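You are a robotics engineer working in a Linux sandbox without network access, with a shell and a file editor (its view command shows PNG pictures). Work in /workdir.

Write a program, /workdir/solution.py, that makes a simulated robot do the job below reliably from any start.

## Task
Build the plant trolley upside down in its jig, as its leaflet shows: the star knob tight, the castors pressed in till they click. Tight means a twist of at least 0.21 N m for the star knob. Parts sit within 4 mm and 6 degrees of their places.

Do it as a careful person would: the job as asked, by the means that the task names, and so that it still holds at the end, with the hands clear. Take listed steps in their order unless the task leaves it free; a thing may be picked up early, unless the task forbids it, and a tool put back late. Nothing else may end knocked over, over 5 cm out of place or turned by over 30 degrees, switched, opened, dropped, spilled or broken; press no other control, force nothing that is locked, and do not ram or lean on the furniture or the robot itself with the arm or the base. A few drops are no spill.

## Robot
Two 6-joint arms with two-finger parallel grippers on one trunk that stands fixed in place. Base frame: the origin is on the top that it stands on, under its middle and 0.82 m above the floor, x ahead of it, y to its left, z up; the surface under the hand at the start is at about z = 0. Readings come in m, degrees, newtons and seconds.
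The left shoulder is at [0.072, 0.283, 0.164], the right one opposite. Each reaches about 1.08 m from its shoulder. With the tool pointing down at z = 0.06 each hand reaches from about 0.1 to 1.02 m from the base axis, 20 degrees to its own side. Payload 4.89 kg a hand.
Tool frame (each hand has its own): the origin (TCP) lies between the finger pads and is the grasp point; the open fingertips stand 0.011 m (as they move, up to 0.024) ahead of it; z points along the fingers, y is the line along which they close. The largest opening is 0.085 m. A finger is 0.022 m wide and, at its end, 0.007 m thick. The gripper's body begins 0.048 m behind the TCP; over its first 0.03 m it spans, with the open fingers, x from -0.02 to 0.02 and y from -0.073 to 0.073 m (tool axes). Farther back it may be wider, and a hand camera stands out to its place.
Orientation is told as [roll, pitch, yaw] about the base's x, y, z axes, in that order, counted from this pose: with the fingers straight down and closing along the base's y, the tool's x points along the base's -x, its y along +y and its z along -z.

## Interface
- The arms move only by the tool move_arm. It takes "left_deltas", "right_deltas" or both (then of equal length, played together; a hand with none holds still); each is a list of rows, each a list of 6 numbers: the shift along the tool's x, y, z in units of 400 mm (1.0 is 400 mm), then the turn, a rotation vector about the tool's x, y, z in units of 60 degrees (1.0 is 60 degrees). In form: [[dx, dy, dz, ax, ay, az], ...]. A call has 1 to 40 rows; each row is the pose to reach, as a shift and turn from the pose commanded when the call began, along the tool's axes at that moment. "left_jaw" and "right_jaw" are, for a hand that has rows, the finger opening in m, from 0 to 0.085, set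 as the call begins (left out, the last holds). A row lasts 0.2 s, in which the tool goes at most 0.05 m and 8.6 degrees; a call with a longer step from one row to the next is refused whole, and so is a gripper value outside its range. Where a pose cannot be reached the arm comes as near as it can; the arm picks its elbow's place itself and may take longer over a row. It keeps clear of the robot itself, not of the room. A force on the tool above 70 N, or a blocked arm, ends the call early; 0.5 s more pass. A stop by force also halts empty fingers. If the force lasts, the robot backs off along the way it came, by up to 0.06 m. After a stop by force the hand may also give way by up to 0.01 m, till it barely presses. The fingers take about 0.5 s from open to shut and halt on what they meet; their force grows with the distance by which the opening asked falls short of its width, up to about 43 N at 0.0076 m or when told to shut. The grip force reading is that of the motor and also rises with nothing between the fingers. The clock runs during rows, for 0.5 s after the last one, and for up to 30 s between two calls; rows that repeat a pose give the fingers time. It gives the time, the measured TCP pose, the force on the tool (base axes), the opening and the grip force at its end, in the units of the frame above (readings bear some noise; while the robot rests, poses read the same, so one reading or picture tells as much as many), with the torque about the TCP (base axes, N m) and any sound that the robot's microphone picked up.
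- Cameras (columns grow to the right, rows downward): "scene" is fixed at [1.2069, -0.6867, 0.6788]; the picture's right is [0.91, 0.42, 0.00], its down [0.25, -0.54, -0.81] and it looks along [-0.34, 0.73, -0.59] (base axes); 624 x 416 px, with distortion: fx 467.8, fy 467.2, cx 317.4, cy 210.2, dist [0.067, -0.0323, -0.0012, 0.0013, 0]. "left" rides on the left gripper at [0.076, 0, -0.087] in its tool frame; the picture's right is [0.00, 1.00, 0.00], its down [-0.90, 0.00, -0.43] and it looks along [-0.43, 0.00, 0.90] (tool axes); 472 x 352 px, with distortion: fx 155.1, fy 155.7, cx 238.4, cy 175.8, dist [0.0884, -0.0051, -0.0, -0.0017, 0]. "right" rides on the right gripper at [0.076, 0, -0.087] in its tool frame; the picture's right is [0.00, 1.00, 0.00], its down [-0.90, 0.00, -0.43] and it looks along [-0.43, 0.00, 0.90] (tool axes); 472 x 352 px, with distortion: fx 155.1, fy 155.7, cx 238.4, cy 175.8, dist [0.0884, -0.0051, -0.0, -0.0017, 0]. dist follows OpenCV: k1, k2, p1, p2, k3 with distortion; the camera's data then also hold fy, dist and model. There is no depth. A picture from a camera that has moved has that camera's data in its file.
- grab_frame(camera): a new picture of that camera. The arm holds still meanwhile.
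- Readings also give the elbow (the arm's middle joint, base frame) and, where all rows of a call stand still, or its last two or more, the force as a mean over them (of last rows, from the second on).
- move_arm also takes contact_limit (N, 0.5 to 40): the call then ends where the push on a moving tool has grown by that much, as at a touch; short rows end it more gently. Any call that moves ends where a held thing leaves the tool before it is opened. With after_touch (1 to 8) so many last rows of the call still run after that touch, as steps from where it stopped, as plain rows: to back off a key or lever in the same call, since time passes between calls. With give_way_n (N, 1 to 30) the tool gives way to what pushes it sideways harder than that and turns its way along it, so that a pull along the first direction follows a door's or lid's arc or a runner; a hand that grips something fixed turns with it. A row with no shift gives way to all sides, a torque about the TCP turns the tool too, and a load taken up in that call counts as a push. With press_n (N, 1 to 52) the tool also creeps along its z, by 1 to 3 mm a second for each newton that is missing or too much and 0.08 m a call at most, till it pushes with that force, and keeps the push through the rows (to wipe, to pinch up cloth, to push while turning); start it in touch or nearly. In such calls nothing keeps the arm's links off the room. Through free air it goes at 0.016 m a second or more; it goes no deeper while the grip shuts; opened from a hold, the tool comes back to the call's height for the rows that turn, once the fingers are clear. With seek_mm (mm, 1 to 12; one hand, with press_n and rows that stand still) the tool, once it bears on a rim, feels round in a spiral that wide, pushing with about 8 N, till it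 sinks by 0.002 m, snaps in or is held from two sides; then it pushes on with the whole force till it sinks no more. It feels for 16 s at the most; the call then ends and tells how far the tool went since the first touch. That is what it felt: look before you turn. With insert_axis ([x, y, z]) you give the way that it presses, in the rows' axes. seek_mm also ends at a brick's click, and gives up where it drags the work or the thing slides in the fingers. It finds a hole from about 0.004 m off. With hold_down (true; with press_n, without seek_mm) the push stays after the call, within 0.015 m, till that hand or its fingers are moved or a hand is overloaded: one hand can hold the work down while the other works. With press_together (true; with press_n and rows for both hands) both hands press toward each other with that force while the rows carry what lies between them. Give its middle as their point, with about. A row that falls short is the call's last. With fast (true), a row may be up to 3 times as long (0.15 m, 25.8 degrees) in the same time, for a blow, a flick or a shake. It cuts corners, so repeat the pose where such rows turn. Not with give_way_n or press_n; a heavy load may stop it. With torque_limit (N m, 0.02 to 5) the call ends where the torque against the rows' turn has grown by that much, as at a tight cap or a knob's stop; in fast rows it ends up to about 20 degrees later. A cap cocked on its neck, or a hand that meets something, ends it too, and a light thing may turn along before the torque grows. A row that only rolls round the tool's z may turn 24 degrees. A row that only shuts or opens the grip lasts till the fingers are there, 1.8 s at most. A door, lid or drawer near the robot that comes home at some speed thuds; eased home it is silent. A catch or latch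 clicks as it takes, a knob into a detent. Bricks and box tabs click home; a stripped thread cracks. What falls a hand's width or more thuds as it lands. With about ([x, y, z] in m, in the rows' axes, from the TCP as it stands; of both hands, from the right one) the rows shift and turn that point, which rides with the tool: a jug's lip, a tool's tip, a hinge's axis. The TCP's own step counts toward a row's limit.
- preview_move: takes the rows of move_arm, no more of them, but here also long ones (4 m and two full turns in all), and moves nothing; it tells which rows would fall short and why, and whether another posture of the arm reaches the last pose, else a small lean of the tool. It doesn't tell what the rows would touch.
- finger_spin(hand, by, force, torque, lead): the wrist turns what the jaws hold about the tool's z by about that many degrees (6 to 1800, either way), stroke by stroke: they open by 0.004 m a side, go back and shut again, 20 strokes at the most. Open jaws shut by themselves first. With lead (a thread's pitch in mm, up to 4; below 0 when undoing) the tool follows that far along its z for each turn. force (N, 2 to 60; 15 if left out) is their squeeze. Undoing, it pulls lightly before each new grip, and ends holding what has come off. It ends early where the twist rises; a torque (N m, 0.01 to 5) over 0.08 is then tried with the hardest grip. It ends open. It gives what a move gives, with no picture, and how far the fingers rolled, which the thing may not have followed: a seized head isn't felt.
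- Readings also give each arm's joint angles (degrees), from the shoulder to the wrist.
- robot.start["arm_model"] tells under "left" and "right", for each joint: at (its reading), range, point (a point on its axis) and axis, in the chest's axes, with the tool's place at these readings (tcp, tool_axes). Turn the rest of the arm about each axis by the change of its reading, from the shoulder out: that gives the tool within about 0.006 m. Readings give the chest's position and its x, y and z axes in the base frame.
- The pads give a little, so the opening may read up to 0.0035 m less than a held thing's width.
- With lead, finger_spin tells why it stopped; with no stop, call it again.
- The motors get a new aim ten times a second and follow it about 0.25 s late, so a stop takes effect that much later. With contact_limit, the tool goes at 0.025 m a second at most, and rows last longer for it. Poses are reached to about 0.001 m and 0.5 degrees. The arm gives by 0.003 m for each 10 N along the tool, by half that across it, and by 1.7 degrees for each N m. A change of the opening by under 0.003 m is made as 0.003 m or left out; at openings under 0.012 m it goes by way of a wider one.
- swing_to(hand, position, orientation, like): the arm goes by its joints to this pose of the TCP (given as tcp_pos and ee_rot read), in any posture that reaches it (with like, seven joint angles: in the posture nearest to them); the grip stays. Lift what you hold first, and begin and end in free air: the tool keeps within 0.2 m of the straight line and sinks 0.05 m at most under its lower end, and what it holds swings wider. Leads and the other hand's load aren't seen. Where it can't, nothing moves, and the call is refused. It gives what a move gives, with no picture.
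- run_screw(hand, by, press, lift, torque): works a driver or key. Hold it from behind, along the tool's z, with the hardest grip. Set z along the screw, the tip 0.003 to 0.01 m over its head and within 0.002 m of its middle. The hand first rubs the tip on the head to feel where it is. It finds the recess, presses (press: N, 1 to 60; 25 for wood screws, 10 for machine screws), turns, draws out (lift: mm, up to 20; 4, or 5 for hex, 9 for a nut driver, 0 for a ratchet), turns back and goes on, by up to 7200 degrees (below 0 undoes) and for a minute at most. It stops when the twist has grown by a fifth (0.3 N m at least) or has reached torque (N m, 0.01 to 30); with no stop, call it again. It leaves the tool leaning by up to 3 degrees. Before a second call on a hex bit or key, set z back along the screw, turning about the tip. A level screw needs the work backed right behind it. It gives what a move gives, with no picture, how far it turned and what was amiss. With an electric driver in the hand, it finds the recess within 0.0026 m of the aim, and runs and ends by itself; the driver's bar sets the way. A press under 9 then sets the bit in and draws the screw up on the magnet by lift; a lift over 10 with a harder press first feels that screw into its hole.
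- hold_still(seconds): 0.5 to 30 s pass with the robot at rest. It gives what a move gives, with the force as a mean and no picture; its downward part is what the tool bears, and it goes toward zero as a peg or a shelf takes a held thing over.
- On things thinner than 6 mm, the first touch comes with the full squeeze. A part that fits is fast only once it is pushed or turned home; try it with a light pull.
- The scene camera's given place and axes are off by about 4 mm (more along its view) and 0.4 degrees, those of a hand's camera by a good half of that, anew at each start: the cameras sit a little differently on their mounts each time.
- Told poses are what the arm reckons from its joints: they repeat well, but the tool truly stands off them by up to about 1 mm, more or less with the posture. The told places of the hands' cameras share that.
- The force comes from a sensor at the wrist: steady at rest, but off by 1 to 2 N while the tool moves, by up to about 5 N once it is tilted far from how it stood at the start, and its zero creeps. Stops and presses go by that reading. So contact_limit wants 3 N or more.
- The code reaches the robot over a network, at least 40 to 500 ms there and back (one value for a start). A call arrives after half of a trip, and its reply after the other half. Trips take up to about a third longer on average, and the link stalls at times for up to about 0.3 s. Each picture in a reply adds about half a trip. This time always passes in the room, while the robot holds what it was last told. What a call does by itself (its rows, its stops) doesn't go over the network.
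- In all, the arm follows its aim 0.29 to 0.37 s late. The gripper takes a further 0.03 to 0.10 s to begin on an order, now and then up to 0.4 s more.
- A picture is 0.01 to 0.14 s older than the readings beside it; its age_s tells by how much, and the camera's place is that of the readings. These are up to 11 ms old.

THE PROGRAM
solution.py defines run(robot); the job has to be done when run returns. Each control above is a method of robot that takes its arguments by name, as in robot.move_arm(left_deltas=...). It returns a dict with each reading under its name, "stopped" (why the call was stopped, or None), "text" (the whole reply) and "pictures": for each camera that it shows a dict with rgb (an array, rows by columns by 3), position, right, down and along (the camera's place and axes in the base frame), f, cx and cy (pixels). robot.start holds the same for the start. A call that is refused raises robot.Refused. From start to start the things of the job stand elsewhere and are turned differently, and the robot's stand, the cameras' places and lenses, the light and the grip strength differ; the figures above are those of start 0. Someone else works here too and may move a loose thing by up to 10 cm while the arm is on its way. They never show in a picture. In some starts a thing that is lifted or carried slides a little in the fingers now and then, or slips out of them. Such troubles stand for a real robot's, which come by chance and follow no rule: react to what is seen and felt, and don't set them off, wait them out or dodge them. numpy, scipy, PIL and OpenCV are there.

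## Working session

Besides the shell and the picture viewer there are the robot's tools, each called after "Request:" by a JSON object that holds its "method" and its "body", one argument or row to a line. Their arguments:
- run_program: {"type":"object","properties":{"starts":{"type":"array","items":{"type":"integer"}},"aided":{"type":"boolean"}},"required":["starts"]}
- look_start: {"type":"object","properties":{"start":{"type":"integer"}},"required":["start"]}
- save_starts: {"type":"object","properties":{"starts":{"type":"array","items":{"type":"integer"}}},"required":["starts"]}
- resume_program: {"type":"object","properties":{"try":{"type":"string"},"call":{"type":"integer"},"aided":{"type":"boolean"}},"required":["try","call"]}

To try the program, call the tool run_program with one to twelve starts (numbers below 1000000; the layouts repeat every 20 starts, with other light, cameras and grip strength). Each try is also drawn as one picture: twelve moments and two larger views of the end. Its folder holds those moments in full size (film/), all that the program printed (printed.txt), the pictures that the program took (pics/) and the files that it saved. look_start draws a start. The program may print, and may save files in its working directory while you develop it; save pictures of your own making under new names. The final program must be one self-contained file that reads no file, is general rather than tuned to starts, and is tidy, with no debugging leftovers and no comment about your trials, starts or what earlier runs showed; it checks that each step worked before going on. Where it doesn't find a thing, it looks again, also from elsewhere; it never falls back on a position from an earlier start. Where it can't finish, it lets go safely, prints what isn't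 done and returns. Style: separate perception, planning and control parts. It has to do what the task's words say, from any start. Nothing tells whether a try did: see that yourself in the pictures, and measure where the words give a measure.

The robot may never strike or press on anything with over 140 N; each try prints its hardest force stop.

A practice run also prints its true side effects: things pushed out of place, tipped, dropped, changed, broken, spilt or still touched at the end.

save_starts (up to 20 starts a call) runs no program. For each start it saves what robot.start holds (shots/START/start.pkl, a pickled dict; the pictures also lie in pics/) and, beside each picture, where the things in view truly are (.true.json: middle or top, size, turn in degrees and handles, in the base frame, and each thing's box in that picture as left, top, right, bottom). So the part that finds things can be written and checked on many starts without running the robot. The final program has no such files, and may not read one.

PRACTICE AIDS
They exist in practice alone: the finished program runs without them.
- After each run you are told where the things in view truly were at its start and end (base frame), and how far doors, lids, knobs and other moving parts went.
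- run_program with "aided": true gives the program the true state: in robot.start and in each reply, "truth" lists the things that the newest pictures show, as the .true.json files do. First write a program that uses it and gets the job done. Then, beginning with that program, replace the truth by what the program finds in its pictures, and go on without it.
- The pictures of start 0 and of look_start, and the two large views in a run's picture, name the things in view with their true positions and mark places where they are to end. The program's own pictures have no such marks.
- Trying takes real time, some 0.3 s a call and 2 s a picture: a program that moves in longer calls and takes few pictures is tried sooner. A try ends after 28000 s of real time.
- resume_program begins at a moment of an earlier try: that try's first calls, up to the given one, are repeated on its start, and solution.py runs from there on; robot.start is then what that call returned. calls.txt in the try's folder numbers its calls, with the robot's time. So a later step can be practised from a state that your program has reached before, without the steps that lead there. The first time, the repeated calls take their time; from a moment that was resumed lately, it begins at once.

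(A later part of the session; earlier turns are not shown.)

```bash
cd /workdir; cat src/3_control.py src/4_job.py
```

```text
# ======================================================================================
# Control
# ======================================================================================

class Setback(Exception):
    """A step went wrong in a way that another attempt may mend."""


class Lost(Setback):
    """The part is no longer in the fingers."""


class Stuck(Exception):
    """The job can't go on."""


class Hand:
    """One arm: keeps track of its commanded pose and offers guarded moves."""

    ROW_UNITS = np.r_[[0.4] * 3, [np.radians(60)] * 3]

    def __init__(self, robot, side):
        self.robot, self.side = robot, side
        self.load = None
        self.read(robot.start)
        self.aim = self.pose.copy()

    def read(self, reply):
        roll, pitch, yaw = reply[f'{self.side}_ee_rot']
        self.pose = frame(*reply[f'{self.side}_tcp_pos'], yaw, pitch, roll) @ FINGERS_DOWN
        self.force = np.array(reply[f'{self.side}_ft_force'])
        self.opening = reply[f'{self.side}_width']
        self.stopped = reply.get('stopped') or ''
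        heard = ' '.join(line for line in reply.get('text', '').splitlines() if line.startswith('heard'))
        self.clicked = 'snap' in heard or 'click' in heard

    @property
    def height(self):
        return place(self.pose)[2]

    def command(self, poses, jaw=None, **options):
        """Plays rows through these poses. Tells whether they ran to their end."""
        rows = [(twist_between(self.aim, pose) / self.ROW_UNITS).tolist() for pose in poses]
        if jaw is not None:
            options[f'{self.side}_jaw'] = float(np.clip(jaw, 0, FULL_OPENING))
        self.read(self.robot.move_arm(**{f'{self.side}_deltas': rows}, **options))
        if 'line' in self.stopped:
            way = unit(place(poses[-1]) - place(self.aim))
            self.aim = shifted(self.aim, way * ((place(self.pose) - place(self.aim)) @ way))
        elif self.stopped or 'press_n' in options:
            self.aim = self.pose.copy()
        else:
            self.aim = poses[-1].copy()
        if self.load and self.opening < self.load.part.kind.width / 2:
            raise Lost(f'the {self.load.part.kind.name} slipped out')
        return not self.stopped

    def travel(self, poses, jaw=None):
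        """Follows a path through free air."""
        for first in range(0, len(poses), 20):
            if not self.command(poses[first:first + 20], jaw if first == 0 else None):
                raise Setback(f'the {self.side} hand was stopped on its way')
        miss = twist_between(self.aim, self.pose)
        if length(miss[:3]) > 0.006 or length(miss[3:]) > 0.05:
            self.aim = self.pose.copy()
            raise Setback(f'the {self.side} hand fell short')
        self.aim = twisted(self.aim, 0.3 * miss)

    def line(self, goal, step):
        twist = twist_between(self.aim, goal)
        count = int(np.ceil(max(length(twist[:3]) / step, np.degrees(length(twist[3:])) / 5, 1e-6)))
        return np.array([twisted(self.aim, twist * (index + 1) / count) for index in range(count)])

    def glide(self, goal, step=0.02, jaw=None):
        """A short straight move through free air."""
        self.travel(self.line(goal, step), jaw)

    def creep(self, shift, limit=5.0):
        """A slow straight move that ends at a touch. Tells whether it touched."""
        return not self.command(self.line(shifted(self.aim, shift), 0.004), contact_limit=limit)

    def seek(self, reach):
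        """Feels round on a rim for the way down."""
        self.command([self.aim] * 2, press_n=8, seek_mm=reach, insert_axis=(-self.aim[2, :3]).tolist())

    def set_fingers(self, opening):
        self.command([self.aim] * 2, opening)

    def relax(self):
        """Takes the push off whatever the hand bears on."""
        if length(place(self.pose) - place(self.aim)) > 0.0012:
            self.command(self.line(shifted(self.aim, place(self.pose) - place(self.aim)), 0.006))

    def press(self, most):
        """Pushes straight down in small steps till something clicks. Tells whether it did."""
        rest, start = self.force.copy(), self.height
        for _ in range(20):
            push = self.force - rest
            if push[2] > most or start - self.height > 0.008:
                break
            self.command([shifted(self.aim, np.r_[np.clip(push[:2] / 5000, -0.0015, 0.0015), -0.003])])
            if self.clicked:
                return True
        return False

    def screw(self, torque, lead):
        """Turns what the fingers hold till it is tight. Tells whether it became so."""
        self.load = None
        self.read(self.robot.finger_spin(hand=self.side, by=1800, force=20, torque=torque, lead=lead))
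        self.aim = self.pose.copy()
        if 'nothing' in self.stopped:
            raise Lost('the knob left the fingers')
        return 'torque' in self.stopped

    def picture(self):
        return self.robot.grab_frame(camera=self.side)['pictures'][self.side]


# ======================================================================================
# The job
# ======================================================================================

ATTEMPTS = 5
KNOB_TORQUE, KNOB_LEAD = 0.32, 1.0
MOST_PRESS = 46.0


class Job:
    def __init__(self, robot):
        self.robot = robot
        self.hands = {side: Hand(robot, side) for side in SIDES}
        self.mounts = {side: np.zeros(6) for side in SIDES}
        self.parked = dict.fromkeys(SIDES, False)
        self.world = self.planner = None
        self.steps_left = ['cross beam', 'washer', 'star knob', 'end guards', 'sockets', 'castors']

    # ---- moving and looking

    def go(self, hand, goal, opening=None):
        """Brings a hand to a pose through free air, once the other is out of its way."""
        for other in self.hands.values():
            if other is not hand:
                self.park(other)
        self.parked[hand.side] = False
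        width = max(hand.opening, opening or 0.0)
        hand.travel(self.planner.route(hand.side, hand.aim, goal, width, hand.load), opening)

    def park(self, hand):
        if not self.parked[hand.side]:
            hand.travel(self.planner.route(hand.side, hand.aim, self.planner.park(hand.side), hand.opening, hand.load))
            self.parked[hand.side] = True

    def look(self, hand):
        view = View(hand.picture(), self.mounts[hand.side], [(hand.pose, gripper_pieces(hand.opening))])
        view.balance(self.world.board)
        return view

    def others(self, part):
        return [other for other in self.world.parts
                if other is not part and part.box.distance(place(other.pose)) < 0.15]

    # ---- finding the kit

    def find_bench(self):
        picture = self.robot.start['pictures']['scene']
        for _ in range(3):
            view = View(picture)
            board = find_board(view)
            if board:
                view.balance(board)
                leaflet = find_leaflet(view, board)
                if leaflet:
                    self.world = World(board, leaflet)
                    self.planner = Planner(self.robot.start, self.world)
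                    return
            for hand in self.hands.values():
                hand.glide(shifted(hand.aim, (0, 0.05 * np.sign(place(hand.aim)[1]), 0.06)))
            picture = self.robot.grab_frame(camera='scene')['pictures']['scene']
        raise Stuck('the kit and its leaflet were not found')

    def overview(self, point, yaw):
        """A picture of a point from high over it, with the hand that took it."""
        yaws = [heading(self.world.board.pose) + yaw]
        options = {side: self.planner.viewpoint(side, point, 0.18, yaws) for side in SIDES}
        side = min(SIDES, key=lambda name: options[name][1])
        if not np.isfinite(options[side][1]):
            return []
        self.go(self.hands[side], options[side][0], FULL_OPENING)
        return [(side, self.look(self.hands[side]))]

    def scan(self, stations, across):
        """Pictures along the board, looking one way on the way out and the other on the way back."""
        points = carried(self.world.board.pose, [(across, along, 0.0) for along in stations])
        shots = [shot for point in points for shot in self.overview(point, 90)]
        return shots + [shot for point in points[::-1] for shot in self.overview(point, -90)]

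    def calibrate(self, hand, views, marks):
        """Finds how a hand's camera sits, by looking at the same holes from three sides."""
        rings = [[self.planner.viewpoint(hand.side, place(pose), 0.1, [yaw]) for yaw in (110, 0, -110)] for _, pose in marks]
        for pose, _ in min(rings, key=lambda ring: sum(strain for _, strain in ring)):
            self.go(hand, pose, FULL_OPENING)
            views.append(self.look(hand))
        self.mounts[hand.side] = calibrate(views, marks)[0]

    def take_stock(self, views):
        """Adds the parts that the pictures show to the list. Tells whether the kit is complete."""
        world = self.world
        for kind in LOOSE_KINDS:
            for pose, match in find_parts(views, kind, world):
                along = abs(pose[:3, 0] @ world.board.pose[:3, 1]) > 0.95
                in_jig = kind is CROSS_BEAM and along and length((place(pose) - place(world.board.pose))[:2]) < 0.03
                part = Part(STUDDED_BEAM if in_jig else kind, pose, fitted=in_jig)
                room = all(other.box.distance(place(part.box.pose)) > 0.005 for other in world.parts)
                if room and match > SURE_MATCH - 0.05 and len(world.all(part.kind)) < kind.count:
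                    world.parts.append(part)
        return all(len(world.all(kind)) == kind.count for kind in LOOSE_KINDS + (STUDDED_BEAM,))

    def survey(self):
        self.find_bench()
        world = self.world
        shots = self.scan((-0.3, -0.1, 0.1, 0.3), -0.02)
        views = [view for _, view in shots]
        marks = find_marks(views, world)
        if not marks:
            raise Stuck('no part of the kit was found')
        for side in SIDES[::-1]:
            self.calibrate(self.hands[side], [view for name, view in shots if name == side], marks)
        leaflet_on_board = inverse(world.board.pose) @ world.leaflet.pose
        world.board.pose = fit_sheet(views, BOARD, world.board.pose)
        world.leaflet.pose = fit(views, LEAFLET, world.board.pose @ leaflet_on_board, (0.002, 0.003, 0, 0, 0, 0.5))[0]
        for stations, across in (((-0.36, -0.2, 0.0, 0.2, 0.36), -0.07), ((-0.36, -0.2, 0.0, 0.2, 0.36), 0.05), (None, None)):
            if self.take_stock(views):
                break
            if stations is None:
                raise Stuck('the kit was not all found')
            views = [view for _, view in self.scan(stations, across)]
        world.racks = [Box.around(levelled(part.pose), (-0.06, -0.02, -0.03), (0.06, 0.02, 0)) for part in world.all(CASTOR)]
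        world.racks += [Box.around(part.pose, (-0.025, -0.025, -0.03), (0.025, 0.025, -0.0115)) for part in world.all(SOCKET)]

    def search(self, part):
        """Looks for a part that is not where it was, first round that place and then all over the board."""
        point = place(part.pose) * (1, 1, 0) + UP * self.world.floor
        for looks in (lambda: self.overview(point, 90) + self.overview(point, -90), lambda: self.scan((-0.36, -0.2, 0.0, 0.2, 0.36), -0.02)):
            views = [view for _, view in looks()]
            for pose, match in find_parts(views, part.kind, self.world):
                middle = place(Part(part.kind, pose).box.pose)
                if match > SURE_MATCH - 0.05 and all(other.box.distance(middle) > 0.005 for other in self.world.parts if other is not part):
                    part.pose, part.lost = pose, False
                    return
        raise Stuck(f'the {part.kind.name} was not found again')

    # ---- picking up and putting down

    def sight(self, view, part, radius=0.006):
        """Brings a part's pose up to date from a picture. Tells whether it is there."""
        view = view.among(self.others(part))
        yaws = range(0, 72, 8) if part.kind is KNOB else (0,)
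        pose, match = fit([view], part.kind, sweep(view, part.kind, part.pose, radius, yaws), LEVEL_SPREAD)
        if match > LEAST_MATCH:
            part.pose = pose
        return match > LEAST_MATCH

    def pick(self, transfer):
        hand, part, kind = self.hands[transfer.side], transfer.part, transfer.part.kind
        self.go(hand, transfer.pick @ LOOK_OFFSET, kind.width + FINGER_PLAY)
        part.lost = True
        before = part.pose
        if not self.sight(self.look(hand), part):
            raise Setback(f'the {kind.name} is not where it was')
        if kind is KNOB:
            transfer.pick_turn += 72 * round(wrapped(heading(before) - heading(part.pose)) / 72)
        clear = kind.overlap + 0.01
        hand.glide(shifted(transfer.pick, clear * UP))
        if hand.creep(place(transfer.pick) - place(hand.aim)) and hand.height > place(transfer.pick)[2] + 0.002:
            hand.glide(shifted(hand.aim, clear * UP))
            raise Setback(f'the fingers met something at the {kind.name}')
        hand.set_fingers(0.0)
        if abs(hand.opening - kind.width) > 0.004:
            hand.set_fingers(kind.width + FINGER_PLAY)
            hand.glide(shifted(hand.aim, clear * UP))
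            raise Setback(f'the fingers missed the {kind.name}')
        part.lost = False
        hand.load = Load(part, inverse(hand.pose) @ part.pose @ frame(yaw=transfer.pick_turn))
        hand.glide(shifted(hand.aim, max(kind.travel + 0.015, self.world.floor + 0.045 - part.bottom) * UP))
        return hand

    def inspect(self, hand, view):
        """Measures how the part lies in the fingers."""
        load = hand.load
        guess = hand.pose @ load.hold
        pivot = frame(*place(hand.pose @ frame(z=0.015))) @ shifted(hand.pose, -place(hand.pose))
        pose, match = fit([view], load.part.kind, guess, (0.001, 0.001, 0.0003, 0.2, 0.5, 0.3), pivot)
        if match > LEAST_MATCH:
            load.hold = inverse(hand.pose) @ pose
        load.part.pose = hand.pose @ load.hold
        return match

    def sight_seat(self, view, seat):
        if not self.sight(view, seat.base, 0.004):
            raise Setback(f'the seat for the {seat.kind.name} was not seen')
        pose = seat.pose
        if seat.kind in (GUARD, SOCKET):
            hole = shifted(pose, -UP * place(seat.offset)[2])
            found, match = fit([view.among(self.others(seat.base))], HOLE, hole, LEVEL_SPREAD)
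            if match > LEAST_MATCH:
                pose = shifted(pose, place(found) - place(hole))
        return pose

    def lower(self, hand, goal, slack, reach):
        """Lowers the load till it is within slack of the goal's height, feeling for the way in where it stops short."""
        for _ in range(3):
            hand.creep((place(goal)[2] - 0.003 - hand.height) * UP)
            if hand.height < place(goal)[2] + slack:
                return
            hand.seek(reach)
            if hand.height < place(goal)[2] + slack:
                return
        raise Setback(f'the {hand.load.part.kind.name} did not go in')

    def let_go(self, hand, part):
        hand.relax()
        hand.load = None
        hand.set_fingers(part.kind.width + FINGER_PLAY)
        hand.glide(shifted(hand.aim, (part.kind.overlap + 0.012) * UP))

    def hover(self, hand, goal):
        hand.glide(shifted(goal, 0.008 * UP))
        hand.glide(goal)

    def put(self, hand, seat, turn):
        """Carries the load to its seat, fits it there and checks it."""
        part, kind = hand.load.part, seat.kind
        look = seat.pose @ frame(yaw=turn) @ inverse(hand.load.hold) @ LOOK_OFFSET
        self.go(hand, look)
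        view = self.look(hand)
        self.inspect(hand, view)
        target = self.sight_seat(view, seat) @ frame(yaw=turn)
        goal = target @ inverse(hand.load.hold)
        outward = 0.002 * target[:3, 0] * (kind is GUARD)
        self.hover(hand, shifted(goal, outward + (kind.travel + 0.004) * UP))
        if kind is KNOB:
            hand.creep(-0.012 * UP)
            hand.seek(3)
            if not any(hand.screw(KNOB_TORQUE, KNOB_LEAD) for _ in range(6)):
                raise Setback('the knob did not become tight')
        else:
            self.lower(hand, goal, {WASHER: 0.005, SOCKET: 0.004, CASTOR: 0.005}.get(kind, 0.0025), 2 if kind is GUARD else 3)
        if kind is GUARD:
            hand.creep(target[:3, 0] * ((place(goal) - place(hand.pose)) @ target[:3, 0]) + 0.001 * UP, 6.0)
        if kind is CASTOR and not hand.clicked and not hand.press(MOST_PRESS):
            print('no click')
        self.let_go(hand, part)
        part.pose, part.fitted = target, True
        self.go(hand, look)
        if not self.sight(self.look(hand), part):
            print('not seen in its seat', kind.name)
        return part

    def set_down(self, hand, pose, turn):
        part = hand.load.part
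        goal = pose @ frame(yaw=turn) @ inverse(hand.load.hold)
        self.go(hand, shifted(goal, 0.03 * UP))
        hand.creep(-0.036 * UP)
        part.pose = hand.pose @ hand.load.hold
        part.pose = frame(*place(part.pose)[:2], place(pose)[2], heading(part.pose))
        self.let_go(hand, part)

    def bring(self, seat):
        for part in self.world.loose(seat.kind):
            if part.lost:
                self.search(part)
        parts = self.world.loose(seat.kind)
        transfer = self.planner.best_transfer(parts, seat.pose)
        if transfer is None:
            first, stop = self.planner.relay(parts, seat.pose)
            self.set_down(self.pick(first), stop, first.seat_turn)
            transfer = self.planner.best_transfer([first.part], seat.pose)
        return self.put(self.pick(transfer), seat, transfer.seat_turn)

    def recover(self, setback):
        print(f'Trying again: {setback}.')
        for hand in self.hands.values():
            if hand.load:
                hand.load.part.lost, hand.load.part.pose = True, hand.pose @ hand.load.hold
                if hand.opening > hand.load.part.kind.width / 2:
                    raise Stuck(str(setback))
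                hand.load = None

    def install(self, seat):
        for _ in range(ATTEMPTS):
            try:
                return self.bring(seat)
            except Setback as setback:
                self.recover(setback)
        raise Stuck(f'the {seat.kind.name} could not be fitted')

    def build(self):
        self.survey()
        studded = self.world.all(STUDDED_BEAM)[0]
        if studded.pose[:3, 0] @ self.world.board.pose[:3, 1] < 0:
            studded.pose = studded.pose @ frame(yaw=180)
        cross = self.install(Seat(CROSS_BEAM, studded, frame(yaw=90)))
        if cross.pose[:3, 0] @ studded.pose[:3, 1] < 0:
            cross.pose = cross.pose @ frame(yaw=180)
        self.install(Seat(WASHER, studded, frame(z=0.003)))
        self.install(Seat(KNOB, studded, frame(z=0.024)))
        ends = [(cross, 180), (studded, 0), (cross, 0), (studded, 180)]
        guards = [self.install(Seat(GUARD, beam, frame(yaw=yaw) @ frame(x=HOLE_PITCH, z=0.003))) for beam, yaw in ends]
        sockets = [self.install(Seat(SOCKET, guard, frame(z=0.006))) for guard in guards]
        for socket, (beam, _) in zip(sockets, ends):
            self.install(Seat(CASTOR, socket, frame(yaw=heading(beam.pose) - heading(socket.pose))))
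        for hand in self.hands.values():
            self.park(hand)


def run(robot):
    Job(robot).build()
```

```bash
cd /workdir; cat dev/tail.py dev/lib.py dev/ed.py build.sh
```

```text
# ---------------- DEV ONLY ----------------
import pickle, time, traceback, sys
np.set_printoptions(precision=1, suppress=True, linewidth=200)
LOG = []
NAMES = {'studded beam': 'studded beam', 'cross beam': 'cross beam', 'washer': 'wide washer', 'star knob': 'star knob', 'end guard': 'end guard', 'socket': 'castor socket', 'castor': 'twin castor'}
def true_pose(kind, t):
    c = np.array(t['centre'], float); mid = (kind.low + kind.high) / 2
    if kind is STUDDED_BEAM: mid = np.array([0, 0, -0.006])
    return frame(*c, yaw=t['yaw'], pitch=t['tilt'] if kind is CASTOR and t['tilt'] < 4 else 0) @ frame(*-mid)
class Rec:
    def __init__(s, r): s.r = r; s.start = r.start; s.n = 0; s.truth = []; s.t = 0; s.last = None; s.calls = open('trace.txt', 'w'); s.log = open('log.txt', 'w'); s.Refused = r.Refused
    def __getattr__(s, name):
        def call(**kw):
            o = getattr(s.r, name)(**kw); s.n += 1
            if name == 'grab_frame':
                s.truth = o.get('truth', []); print(s.n, name, kw, file=s.calls); return o
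            s.t = o['time']; s.last = o
            side = kw.get('hand') or ('left' if 'left_deltas' in kw else 'right')
            extra = [l[:170] for l in o['text'].split('\n') if l and not l.startswith(('left_', 'right_', 'chest', 'time', 'left joints', 'right joints', 'truth')) and 'as much as was asked' not in l]
            k = {a: (len(b) if 'deltas' in a else round(b, 4) if isinstance(b, float) else b) for a, b in kw.items() if a != 'insert_axis'}
            print(s.n, '%.1f' % s.t, name, k, o[side + '_tcp_pos'], o[side + '_ee_rot'], 'F', o[side + '_ft_force'], 'T', o[side + '_torque'], 'w', o[side + '_width'], 'j7', o[side + '_joint angles'][6], extra or '', file=s.calls, flush=True)
            odd = [e for e in extra if not any(w in e for w in ('force on the tool changed', 'sank and bears', 'strokes', 'camera', 'picture', 'stops so far'))]
            if odd: say('   !', name, odd, loud=any(not any(w in e for w in ('since the first touch', 'fingers rolled', 'heard: snap', 'rose to the torque')) for e in odd))
            return o
        return call
JOB = None
def say(*a, loud=False):
    for f in [JOB.robot.log] + [sys.stdout] * bool(loud): print('[%d %.0f]' % (JOB.robot.n, JOB.robot.t), *a, flush=True, file=f)
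def mm(v): return np.round(np.asarray(v) * 1000, 1)
def nearest_truth(kind, pose):
    ts = [t for t in JOB.robot.truth if t['name'] == NAMES.get(kind.name)]
    return min(ts, key=lambda t: length(np.array(t['centre']) - place(Part(kind, pose).box.pose)), default=None)
def truth_gap(kind, pose):
    t = nearest_truth(kind, pose)
    if t is None: return None
    d = np.array(t['centre']) - place(Part(kind, pose).box.pose) - (0, 0, 0.006 * (kind is STUDDED_BEAM))
    return d, 0 if kind.turns is ROUND or kind is KNOB else (t['yaw'] - heading(pose) + 180 / len(kind.turns)) % (360 / len(kind.turns)) - 180 / len(kind.turns), t['tilt'] - tilt(pose)
def vs_truth(kind, pose):
    g = truth_gap(kind, pose)
    return 'no truth' if g is None else 'true-est %s dyaw %.0f dtilt %.0f' % (mm(g[0]), g[1], g[2])
def off(kind, pose):
    g = truth_gap(kind, pose); return g is not None and (length(g[0]) > 0.0045 or abs(g[1]) > 4 or abs(g[2]) > 4)
def wrap(cls, name):
    def deco(f):
        old = getattr(cls, name); setattr(cls, name, lambda self, *a, **k: f(old, self, *a, **k))
    return deco
def dump_part(p): return (p.kind.name, p.pose.copy(), p.fitted)
@wrap(Hand, 'picture')
def _(old, self):
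    pic = old(self); w = JOB.world; fr = sys._getframe(3)
    loc = fr.f_locals; part = loc.get('part'); seat = loc.get('seat')
    d = dict(pic); d['rgb'] = cv2.imencode('.png', np.asarray(pic['rgb']))[1]
    LOG.append(dict(n=JOB.robot.n, side=self.side, pic=d, tool=self.pose.copy(), opening=self.opening, tag=fr.f_code.co_name, mount=JOB.mounts[self.side].copy(),
                    load=(w.parts.index(self.load.part), self.load.hold.copy()) if self.load else None, truth=JOB.robot.truth, parts=[dump_part(p) for p in w.parts],
                    part=w.parts.index(part) if part in w.parts else None, seat=(w.parts.index(seat.base), seat.offset) if seat else None, board=w.board.pose.copy(), leaflet=w.leaflet.pose.copy()))
    return pic
@wrap(Job, 'take_stock')
def _(old, self, views):
    r = old(self, views)
    say('stock', r, [(p.kind.name, np.round(place(p.pose)[:2], 3).tolist(), round(heading(p.pose))) for p in self.world.parts], loud=not r); return r
@wrap(Job, 'survey')
def _(old, self):
    r = old(self); say('board', mm(place(self.world.board.pose)), 'leaflet', mm(place(self.world.leaflet.pose)), round(heading(self.world.leaflet.pose), 1)); return r
_cal = calibrate
def calibrate(views, marks):
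    r = _cal(views, marks); say('mount', mm(r[0][:3]), np.round(np.degrees(r[0][3:]), 2).tolist(), r[1:]); return r
_fit = fit; LAST = [0]
def fit(*a, **k):
    r = _fit(*a, **k); LAST[0] = r[1]; return r
@wrap(Job, 'sight')
def _(old, self, view, part, *a, **k):
    before = part.pose.copy(); ok = old(self, view, part, *a, **k)
    say('sight', part.kind.name, ok, '%.2f' % LAST[0], 'moved', mm(place(part.pose) - place(before)), '%.1f' % wrapped(heading(part.pose) - heading(before)), vs_truth(part.kind, part.pose), loud=not ok or off(part.kind, part.pose))
    return ok
@wrap(Job, 'inspect')
def _(old, self, hand, view):
    before = hand.load.hold.copy(); r = old(self, hand, view); part = hand.load.part
    say('held', part.kind.name, '%.2f' % r, 'shift', mm(place(hand.load.hold) - place(before)), 'turn', np.degrees(twist_between(before, hand.load.hold)[3:]), vs_truth(part.kind, part.pose), loud=r < 0.5 or off(part.kind, part.pose)); return r
@wrap(Job, 'hover')
def _(old, self, hand, goal):
    old(self, hand, goal); say('hover miss', mm(place(hand.pose) - place(goal)), np.degrees(twist_between(goal, hand.pose)[3:]), 'lean %.0f' % (180 - tilt(goal)))
@wrap(Job, 'lower')
def _(old, self, hand, goal, *a):
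    try: return old(self, hand, goal, *a)
    finally: say('lowered', mm(place(hand.pose) - place(goal)))
@wrap(Job, 'pick')
def _(old, self, tr):
    say('== pick', tr.part.kind.name, tr.side, mm(place(tr.part.pose))); h = old(self, tr); say('gripped w', h.opening); return h
@wrap(Job, 'search')
def _(old, self, part):
    try: return old(self, part)
    finally: say('searched', part.kind.name, not part.lost, mm(place(part.pose)), 'yaw %.0f tilt %.0f' % (heading(part.pose), tilt(part.pose)), vs_truth(part.kind, part.pose), [(t['centre'], t['yaw'], t['tilt']) for t in self.robot.truth if t['name'] == NAMES[part.kind.name]], loud=True)
@wrap(Job, 'recover')
def _(old, self, setback):
    say('recover:', setback, loud=True); return old(self, setback)
@wrap(Hand, 'press')
def _(old, self, *a):
    z = self.height; r = old(self, *a); say('press', r, 'F', self.force, 'sank', mm(z - self.height), loud=not r); return r
def run(robot):
    global JOB
    rec = Rec(robot); JOB = Job(rec); t0 = time.time()
    try: JOB.build()
    except Exception as e:
        if isinstance(e, (Stuck, Setback)): say('FAILED', repr(e), loud=True)
        else: traceback.print_exc(file=sys.stdout)
        for cam in ('left', 'right', 'scene'):
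            rec.grab_frame(camera=cam)
    finally:
        pickle.dump(LOG, open('log.pkl', 'wb')); say('real %.0f s' % (time.time() - t0), loud=True)
import glob, json, os, pickle, sys, cv2, numpy as np
src=''.join(open(f).read() for f in sorted(glob.glob('/workdir/src/[0-9]_*.py')))
open('/tmp/sol_dev.py','w').write(src); sys.path.insert(0,'/tmp')
from sol_dev import *
import sol_dev as S
np.set_printoptions(precision=4,suppress=True,linewidth=170)
def load(f):
    d=json.load(open(f[:-4]+'.json')); d['rgb']=cv2.imread(f)[...,::-1]; return d
CAMT=np.eye(4); CAMT[:3,:3]=np.array([[0,1,0],[-0.902,0,-0.4316],[-0.4316,0,0.902]]).T; CAMT[:3,3]=CAMERA_IN_TOOL
BRD=Part(BOARD,frame(0.855,0.09,0.012))
def hview(f,w=0.085,mount=np.zeros(6)):
    v=View(load(f),mount); v.tool=v.told@inverse(CAMT); v.screens=[(v.tool,gripper_pieces(w))]; v.balance(BRD); return v
def overlay(v,items,sc=5,half=45,centre=None,label=''):
    if centre is None:
        k,p=items[0]; centre=v.project(carried(p,[(k.low+k.high)/2]))[0]
    x0,y0=np.round(centre-half).astype(int)
    M=np.array([[sc,0,(0.5-x0)*sc-0.5],[0,sc,(0.5-y0)*sc-0.5]],float)
    im=cv2.warpAffine(np.clip(v.rgb,0,255).astype(np.uint8)[...,::-1].copy(),M,(2*half*sc,2*half*sc),flags=cv2.INTER_CUBIC)
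    for k,p in items:
        o=outline_of(v,k,p)
        if not len(o.points): continue
        px=v.project(carried(p,o.points)); g,t=nearest_edges(v,px,o,1.5)
        for q,gg,tt in zip(px,g,t):
            cv2.circle(im,tuple(int(a) for a in np.round(M@[q[0],q[1],1])),1,(0,255,255) if tt>0.5 and abs(gg)<0.9 else (0,0,255),-1)
    cv2.putText(im,label,(3,14),0,0.45,(255,0,255),1)
    return im
def sheet(ims,cols,out='/tmp/m.png'):
    ims=list(ims); h=max(i.shape[0] for i in ims); w=max(i.shape[1] for i in ims)
    ims=[cv2.copyMakeBorder(i,0,h-i.shape[0],0,w-i.shape[1],0) for i in ims]
    while len(ims)%cols: ims.append(np.zeros_like(ims[0]))
    cv2.imwrite(out,np.vstack([np.hstack(ims[i:i+cols]) for i in range(0,len(ims),cols)]))
KINDS={k.name:k for k in LOOSE_KINDS+(STUDDED_BEAM,)}
NAMES = {'studded beam':'studded beam','cross beam': 'cross beam', 'washer': 'wide washer', 'star knob': 'star knob', 'end guard': 'end guard', 'socket': 'castor socket', 'castor': 'twin castor'}
def runlog(r,st='*'):
    L=pickle.load(open(glob.glob('/workdir/runs/%03d_start%s'%(r,st))[0]+'/log.pkl','rb'))
    for e in L: e['run']=r
    last={e['side']:e['mount'] for e in L}
    for e in L: e['final']=last[e['side']]
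    return L
def lview(e,final=True):
    d=dict(e['pic']); d['rgb']=cv2.imdecode(d['rgb'],1)
    v=View(d,e['final'] if final else e['mount'],[(e['tool'],gripper_pieces(e['opening']))]); v.balance(Part(BOARD,e['board'])); return v
def lparts(e): return [Part(KINDS[n],p.copy(),f) for n,p,f in e['parts']]
def mm(v): return np.round(np.asarray(v)*1000,1)
import os; os.chdir('/workdir')
H,P,G,C,J=['src/'+f for f in ('0_head.py','1_perception.py','2_planning.py','3_control.py','4_job.py')]
def sub(f,a,b,n=1):
    s=open(f).read(); assert s.count(a)>=1,(f,a); open(f,'w').write(s.replace(a,b) if n==0 else s.replace(a,b,n))
def between(f,a,b,new):
    s=open(f).read(); i=s.index(a); j=s.index(b,i) if b else len(s); open(f,'w').write(s[:i]+new+s[j:])
#!/bin/bash
# ./build.sh [tail files...]
cd /workdir; cat src/[0-9]_*.py "$@" > solution.py; python3 -m py_compile solution.py && wc -l solution.py
```

```bash
cd /workdir; ls runs; cat runs/014_start100/log.txt | cut -c1-260
```

```text
002_start1
003_start0
004_start0
005_start0
006_start0
007_start0
008_start0
009_start0
010_start0
011_start19
012_start19
013_start19
013_start3
013_start8
014_start100
014_start101
014_start102
014_start103
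[27 65] mount [2.8 2.9 1.8] [-0.05, 0.21, -0.17] (24, 0.13323368199893082)
[34 82] mount [-0.2 -0.4  2.9] [-0.15, -0.19, -0.34] (14, 0.13141670194575283)
[34 82] stock True [('studded beam', [0.855, 0.09], 90), ('cross beam', [0.855, -0.124], 0), ('washer', [0.949, 0.202], 0), ('star knob', [0.761, 0.201], 63), ('end guard', [0.82, -0.296], -90), ('end guard', [0.82, -0.208], 180), ('end guard', [0.931, -0.208]
[34 82] board [854.3  88.7  12. ] leaflet [681.4  74.3  -0. ] 1.3
[34 82] == pick cross beam right [ 855.4 -124.    36. ]
[38 123] sight cross beam True 0.85 moved [-1.7 -1.7  0. ] -0.5 true-est [ 1.3  0.7 -0. ] dyaw 0 dtilt 0
[42 131] gripped w 0.044
[44 133] held cross beam 0.91 shift [ 0.7  0.9 -0.3] turn [-0.   0.2 -0. ] true-est [ 0.3  0.2 -0.2] dyaw -0 dtilt -0
[44 133] sight studded beam True 0.66 moved [-0.2 -2.4  0. ] 0.0 true-est [-0.2  2.8 -0. ] dyaw -0 dtilt 0
[46 136] hover miss [-0.1 -0.3 -0.4] [-0.   0.   0.1] lean 8
[48 143]    ! move_arm ['the right tool went since the first touch: [-0.0019, 0.0011, -0.0145]']
[50 152]    ! move_arm ['the right tool went since the first touch: [-0.001, 0.0004, -0.0083]']
[50 152] lowered [-2.7  1.6 -0.4]
[54 157] sight cross beam True 1.00 moved [-2.1  1.9  0. ] 0.2 true-est [ 0.9  1.  -0. ] dyaw -0 dtilt 0
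[54 157] == pick washer left [949.2 202.2  27. ]
[58 169] sight washer True 0.72 moved [ 0.  -0.1  0. ] 0.0 true-est [ 0.8 -2.   0.5] dyaw 0 dtilt 0
[62 176] gripped w 0.0287
[64 177] held washer 0.75 shift [-0.3  0.1  0. ] turn [-0.  -0.1 -0. ] true-est [ 1.  -2.  -0.1] dyaw 0 dtilt 1
[64 177] sight studded beam True 0.93 moved [-1.4  4.   0. ] 0.3 true-est [ 0.2 -2.1 -0. ] dyaw -0 dtilt 0
[66 181] hover miss [ 0.4 -0.   0.2] [ 0.1 -0.  -0. ] lean 8
[68 190]    ! move_arm ['the left tool went since the first touch: [-0.0016, 0.0006, 0.0002]']
[68 190] lowered [-1.7 -0.   2.9]
[72 194] sight washer True 0.93 moved [-1.  0.  0.] -0.0 true-est [ 1.2 -1.1  0.5] dyaw 0 dtilt 0
[72 194] == pick star knob left [760.7 200.5  33. ]
[74 197] sight star knob True 0.99 moved [-1.8  0.9  0. ] 8.9 true-est [ 2.2 -1.8  0.5] dyaw 0 dtilt 0
[78 205] gripped w 0.0328
[80 207] held star knob 0.15 shift [0. 0. 0.] turn [-0. -0. -0.] true-est [-1.  -0.6  0.3] dyaw 0 dtilt -0
[80 207] sight studded beam True 0.89 moved [-0.3 -0.7  0. ] -0.1 true-est [ 0.5 -0.4 -0. ] dyaw -0 dtilt 0
[82 210] hover miss [-0.4 -0.  -0.1] [-0.1  0.  -0.2] lean 0
[84 221]    ! move_arm ['the left tool went since the first touch: [0.0044, -0.0004, -0.0018]']
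[85 288]    ! finger_spin ['fingers rolled: 1130.0']
[86 353]    ! finger_spin ['fingers rolled: 900.0']
[87 379]    ! finger_spin ['fingers rolled: 127.0', 'stopped: the twist at the wrist rose to the torque asked for']
[91 386] sight star knob True 0.98 moved [0.5 0.1 0. ] 63.7 true-est [ 1.9  0.1 -0.5] dyaw 0 dtilt 0
[91 386] == pick end guard right [ 820.2 -208.    30. ]
[94 395] sight end guard True 1.00 moved [-0.7  0.2  0. ] -0.1 true-est [0.2 0.8 0. ] dyaw 0 dtilt 0
[98 403] gripped w 0.0512
[99 405]    ! move_arm ['stopped in row 6 (right hand): the held thing left the tool; the commanded pose is now the measured one']
[99 405] recover: the end guard slipped out
[105 419] searched end guard True [775.3 -53.6  30. ] yaw -157 tilt 0 true-est [ 0.1 -1.9  0. ] dyaw -0 dtilt -0 [([0.926, -0.295, 0.021], 180.0, 0), ([0.93, -0.203, 0.021], 90.0, 0), ([0.82, -0.299, 0.021], -90.0, 0), ([0.772, -0.057, 0.021], -157.0, 0)]
[105 419] == pick end guard right [ 820.1 -296.4   30. ]
[107 427] sight end guard True 1.00 moved [-0.5  0.7  0. ] 0.3 true-est [0.5 0.4 0. ] dyaw -0 dtilt -0
[111 435] gripped w 0.0508
[115 442] == pick end guard left [ 749.8 -141.6   30. ]
[118 449] sight end guard True 1.00 moved [-0.7  2.7  0. ] 0.4 true-est [ 0.9 -2.4  0. ] dyaw -1 dtilt 0
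[122 457] gripped w 0.0512
[126 469] held end guard 0.95 shift [ 1.9 -1.7  0.5] turn [ 0.   0.2 -0.1] true-est [ 0.4 -1.  -0.7] dyaw -0 dtilt -0
[126 469] sight cross beam True 0.81 moved [0.5 2.1 0. ] 0.4 true-est [ 0.4 -1.1 -0. ] dyaw -1 dtilt 0
[128 472] hover miss [-0.2 -0.3 -0.3] [-0.3 -0.  -0.3] lean 20
[129 474] lowered [ 1.8 -0.4  0.4]
[135 481] sight end guard True 0.99 moved [0.  0.5 0. ] 0.1 true-est [ 1.3 -2.  -0. ] dyaw -1 dtilt 0
[135 481] == pick end guard left [775.3 -53.6  30. ]
[138 489] sight end guard True 1.00 moved [-0.6 -0.6  0. ] 0.0 true-est [ 0.7 -1.3  0. ] dyaw -0 dtilt -0
[142 496] gripped w 0.0508
[144 500] held end guard 0.65 shift [ 1.5 -0.7  0.2] turn [0.  0.  0.1] true-est [ 0.2 -2.2  0.2] dyaw -0 dtilt -0
[144 500] sight studded beam True 0.88 moved [0.9 0.9 0. ] 0.5 no truth
[146 503] hover miss [ 0.5 -0.2 -0. ] [-0.1 -0.  -0.1] lean 0
[148 509]    ! move_arm ['the left tool went since the first touch: [-0.0004, -0.0003, -0.015]']
[148 509] lowered [ 0.3  1.4 -0.1]
[153 514] sight end guard True 1.00 moved [-0.1  0.5  0. ] 0.1 true-est [ 1.  -2.2 -0. ] dyaw 0 dtilt -0
[153 514] == pick end guard right [ 930.7 -207.9   30. ]
[156 522] sight end guard True 1.00 moved [-1.4  0.2  0. ] 0.2 true-est [0.7 0.9 0. ] dyaw -0 dtilt -0
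[160 530] gripped w 0.0512
[162 533] held end guard 0.72 shift [ 1.  -0.8 -0.1] turn [-0.  -0.  -0.1] true-est [-0.1  1.  -0. ] dyaw -1 dtilt -0
[162 533] sight cross beam True 0.98 moved [ 0.1 -2.   0. ] -0.3 true-est [ 0.3  0.9 -0. ] dyaw -0 dtilt 0
[164 536] hover miss [ 0.4  0.1 -0. ] [-0.  -0.3 -0.1] lean 0
[165 539] lowered [-1.6  0.1  0.2]
[170 544] sight end guard True 1.00 moved [-0.6  0.6  0. ] -0.2 true-est [-0.   0.8 -0. ] dyaw -0 dtilt 0
[170 544] == pick end guard right [ 930.5 -294.9   30. ]
[172 547] sight end guard True 0.96 moved [-1.  -0.9  0. ] 0.0 true-est [0.3 0.9 0. ] dyaw -0 dtilt -0
[176 555] gripped w 0.0512
[177 558]    ! move_arm ['stopped in row 8 (right hand): the held thing left the tool; the commanded pose is now the measured one']
[177 558] recover: the end guard slipped out
[182 567] searched end guard True [ 915.7 -157.4   30. ] yaw -142 tilt 0 true-est [ 0.3 -0.3  0. ] dyaw 0 dtilt 0 [([0.913, -0.16, 0.021], -142.0, 0), ([0.734, 0.09, 0.03], -180.0, 0), ([0.974, 0.091, 0.03], 0.0, 0), ([0.854, 0.209, 0.03], 91.0, 0)]
[182 567] == pick end guard right [ 915.7 -157.4   30. ]
[184 573] sight end guard True 0.99 moved [ 0.5 -1.2  0. ] -0.3 true-est [-0.2  0.9  0. ] dyaw 1 dtilt 0
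[188 581] gripped w 0.0508
[190 583] held end guard 0.86 shift [-0.5 -1.4 -0.1] turn [-0.  -0.4  0.1] true-est [ 0.8  1.2 -0.3] dyaw 0 dtilt -0
[190 583] sight studded beam True 1.00 moved [ 0.  -3.4  0. ] -0.4 true-est [ 0.6  2.2 -0. ] dyaw -0 dtilt -0
[192 586] hover miss [-0.1  0.2 -0.2] [ 0.  -0.  -0.3] lean 0
[193 589] lowered [ 0.2 -2.1  0.5]
[198 594] sight end guard True 1.00 moved [0.4 0.6 0. ] 0.3 true-est [ 0.4  0.4 -0. ] dyaw 0 dtilt -0
[198 594] == pick socket left [954.3 307.3  40. ]
[202 605] sight socket True 1.00 moved [-0.2 -0.8  0. ] -0.0 true-est [ 0.9 -1.6 -0. ] dyaw 0 dtilt 0
[205 610]    ! move_arm ['stops so far: 1, the hardest at 70 N', 'stopped in row 1 (left hand): the force on the tool passed its limit at 70 N (the readings are from after the stop); the commanded pose is now the measured one']
[206 612]    ! move_arm ['stops so far: 1, the hardest at 70 N']
[206 612] gripped w 0.0236
[207 614]    ! move_arm ['stops so far: 1, the hardest at 70 N']
[208 614] held socket 0.10 shift [0. 0. 0.] turn [ 0. -0.  0.] true-est [ 31.5 169.  -55.8] dyaw 0 dtilt -0
[208 614] sight end guard True 1.00 moved [ 0.3 -0.1  0. ] 0.2 true-est [ 0.9 -2.  -0. ] dyaw -1 dtilt 0
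[209 616]    ! move_arm ['stops so far: 1, the hardest at 70 N']
[210 617]    ! move_arm ['stops so far: 1, the hardest at 70 N']
[210 617] hover miss [-0.3 -0.6 -0. ] [-0.3 -0.2  0.1] lean 21
[211 620]    ! move_arm ['stops so far: 1, the hardest at 70 N']
[211 620] lowered [ 0.1 -0.2 -3.7]
[212 621]    ! move_arm ['stops so far: 1, the hardest at 70 N']
[213 622]    ! move_arm ['stops so far: 1, the hardest at 70 N']
[214 624]    ! move_arm ['stops so far: 1, the hardest at 70 N']
[215 624] sight socket False 0.01 moved [0. 0. 0.] 0.0 true-est [-14.  212.8  -5. ] dyaw 0 dtilt 0
[215 624] == pick socket left [954.2 426.9  40. ]
[216 627]    ! move_arm ['stops so far: 1, the hardest at 70 N']
[217 627] sight socket True 1.00 moved [ 0.2 -0.6  0. ] -0.1 true-est [ 0.6 -1.3 -0. ] dyaw 0 dtilt 0
[218 630]    ! move_arm ['stops so far: 1, the hardest at 70 N']
[219 632]    ! move_arm ['stops so far: 1, the hardest at 70 N']
[220 633]    ! move_arm ['stops so far: 1, the hardest at 70 N']
[221 634]    ! move_arm ['stops so far: 1, the hardest at 70 N']
[221 634] gripped w 0.0228
[222 637]    ! move_arm ['stops so far: 1, the hardest at 70 N']
[223 637] held socket 0.72 shift [-0.1 -0.3  0. ] turn [ 0. -0.  0.] true-est [ 0.5 -1.1  0.1] dyaw 0 dtilt -0
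[223 637] sight end guard True 0.99 moved [ 0.8 -0.3  0. ] 0.1 true-est [ 0.2 -1.9 -0. ] dyaw 0 dtilt -0
[224 639]    ! move_arm ['stops so far: 1, the hardest at 70 N']
[225 640]    ! move_arm ['stops so far: 1, the hardest at 70 N']
[225 640] hover miss [-0.2  0.1  0.1] [-0.   0.   0.1] lean 4
[226 642]    ! move_arm ['stops so far: 1, the hardest at 70 N']
[226 642] lowered [ 0.1  0.1 -0.2]
[227 644]    ! move_arm ['stops so far: 1, the hardest at 70 N']
[228 645]    ! move_arm ['stops so far: 1, the hardest at 70 N']
[229 646]    ! move_arm ['stops so far: 1, the hardest at 70 N']
[230 646] sight socket True 1.00 moved [ 0.3 -0.   0. ] -0.1 true-est [ 0.5 -1.5 -0. ] dyaw 0 dtilt -0
[230 646] == pick socket left [954.2 487.   40. ]
[231 650]    ! move_arm ['stops so far: 1, the hardest at 70 N']
[232 650] sight socket True 1.00 moved [ 0.5 -0.6  0. ] 0.0 true-est [ 0.3 -1.5  0. ] dyaw 0 dtilt 0
[233 652]    ! move_arm ['stops so far: 1, the hardest at 70 N']
[234 654]    ! move_arm ['stops so far: 1, the hardest at 70 N']
[235 656]    ! move_arm ['stops so far: 1, the hardest at 70 N']
[236 657]    ! move_arm ['stops so far: 1, the hardest at 70 N']
[236 657] gripped w 0.0228
[237 661]    ! move_arm ['stops so far: 1, the hardest at 70 N']
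[238 661] held socket 0.64 shift [-0.4 -0.2  0. ] turn [ 0. -0.  0.] true-est [ 0.4 -0.9 -0.4] dyaw 0 dtilt 1
[238 661] sight end guard True 1.00 moved [-0.4  2.2  0. ] 0.3 true-est [ 0.4 -1.4 -0. ] dyaw -1 dtilt 0
[239 663]    ! move_arm ['stops so far: 1, the hardest at 70 N']
[240 664]    ! move_arm ['stops so far: 1, the hardest at 70 N']
[240 664] hover miss [ 0.1 -0.4 -0.1] [ 0.  -0.2 -0.2] lean 4
[241 667]    ! move_arm ['stops so far: 1, the hardest at 70 N']
[241 667] lowered [ 0.1 -0.2  0.2]
[242 668]    ! move_arm ['stops so far: 1, the hardest at 70 N']
[243 669]    ! move_arm ['stops so far: 1, the hardest at 70 N']
[244 671]    ! move_arm ['stops so far: 1, the hardest at 70 N']
[245 671] sight socket True 1.00 moved [0.2 0.1 0. ] -0.0 true-est [ 0.6 -2.  -0. ] dyaw 0 dtilt 0
[245 671] == pick socket left [953.8 367.   40. ]
[246 674]    ! move_arm ['stops so far: 1, the hardest at 70 N']
[247 674] sight socket True 1.00 moved [ 0.7 -0.4  0. ] -0.1 true-est [ 0.5 -1.6  0. ] dyaw 0 dtilt 0
[248 676]    ! move_arm ['stops so far: 1, the hardest at 70 N']
[249 678]    ! move_arm ['stops so far: 1, the hardest at 70 N']
[250 680]    ! move_arm ['stops so far: 1, the hardest at 70 N']
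[251 682]    ! move_arm ['stops so far: 1, the hardest at 70 N']
[251 682] gripped w 0.0228
[252 685]    ! move_arm ['stops so far: 1, the hardest at 70 N']
[253 685] held socket 0.77 shift [-0.4 -0.1 -0. ] turn [-0.  0. -0.] true-est [ 1.3 -1.  -0.1] dyaw 0 dtilt -0
[253 685] sight end guard True 1.00 moved [-0.9  2.7  0. ] 0.3 true-est [ 0.3 -2.2 -0. ] dyaw 0 dtilt -0
[254 687]    ! move_arm ['stops so far: 1, the hardest at 70 N']
[255 689]    ! move_arm ['stops so far: 1, the hardest at 70 N']
[255 689] hover miss [-0.3 -0.3  0.4] [-0.1  0.1 -0.1] lean 8
[256 692]    ! move_arm ['stops so far: 1, the hardest at 70 N']
[256 692] lowered [ 0.1 -0.5  0.3]
[257 693]    ! move_arm ['stops so far: 1, the hardest at 70 N']
[258 694]    ! move_arm ['stops so far: 1, the hardest at 70 N']
[259 696]    ! move_arm ['stops so far: 1, the hardest at 70 N']
[260 696] sight socket True 1.00 moved [ 0.7 -1.   0. ] -0.0 true-est [ 0.2 -1.7 -0. ] dyaw 0 dtilt -0
[260 696] == pick castor left [839.3 457.6  35.5]
[261 700]    ! move_arm ['stops so far: 1, the hardest at 70 N']
[262 700] sight castor True 0.89 moved [ 0.  -0.1  0. ] 3.1 true-est [ 0.6 -2.1  0.8] dyaw 0 dtilt -0
[263 702]    ! move_arm ['stops so far: 1, the hardest at 70 N']
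[264 705]    ! move_arm ['stops so far: 1, the hardest at 70 N']
[265 708]    ! move_arm ['stops so far: 1, the hardest at 70 N']
[266 709]    ! move_arm ['stops so far: 1, the hardest at 70 N']
[266 709] gripped w 0.0381
[267 714]    ! move_arm ['stops so far: 1, the hardest at 70 N']
[268 719]    ! move_arm ['stops so far: 1, the hardest at 70 N']
[269 721]    ! move_arm ['stops so far: 1, the hardest at 70 N']
[270 721] held castor 0.90 shift [ 1.1 -2.1  0.2] turn [ 0.  -0.1  0.1] true-est [ 1.5 -1.2  0.3] dyaw 0 dtilt -0
[270 721] sight socket False 0.00 moved [0. 0. 0.] 0.0 true-est [-115.   112.8   -0. ] dyaw 0 dtilt 0
[270 721] recover: the seat for the castor was not seen
[270 721] FAILED Stuck('the seat for the castor was not seen')
[273 721] real 1042 s
```

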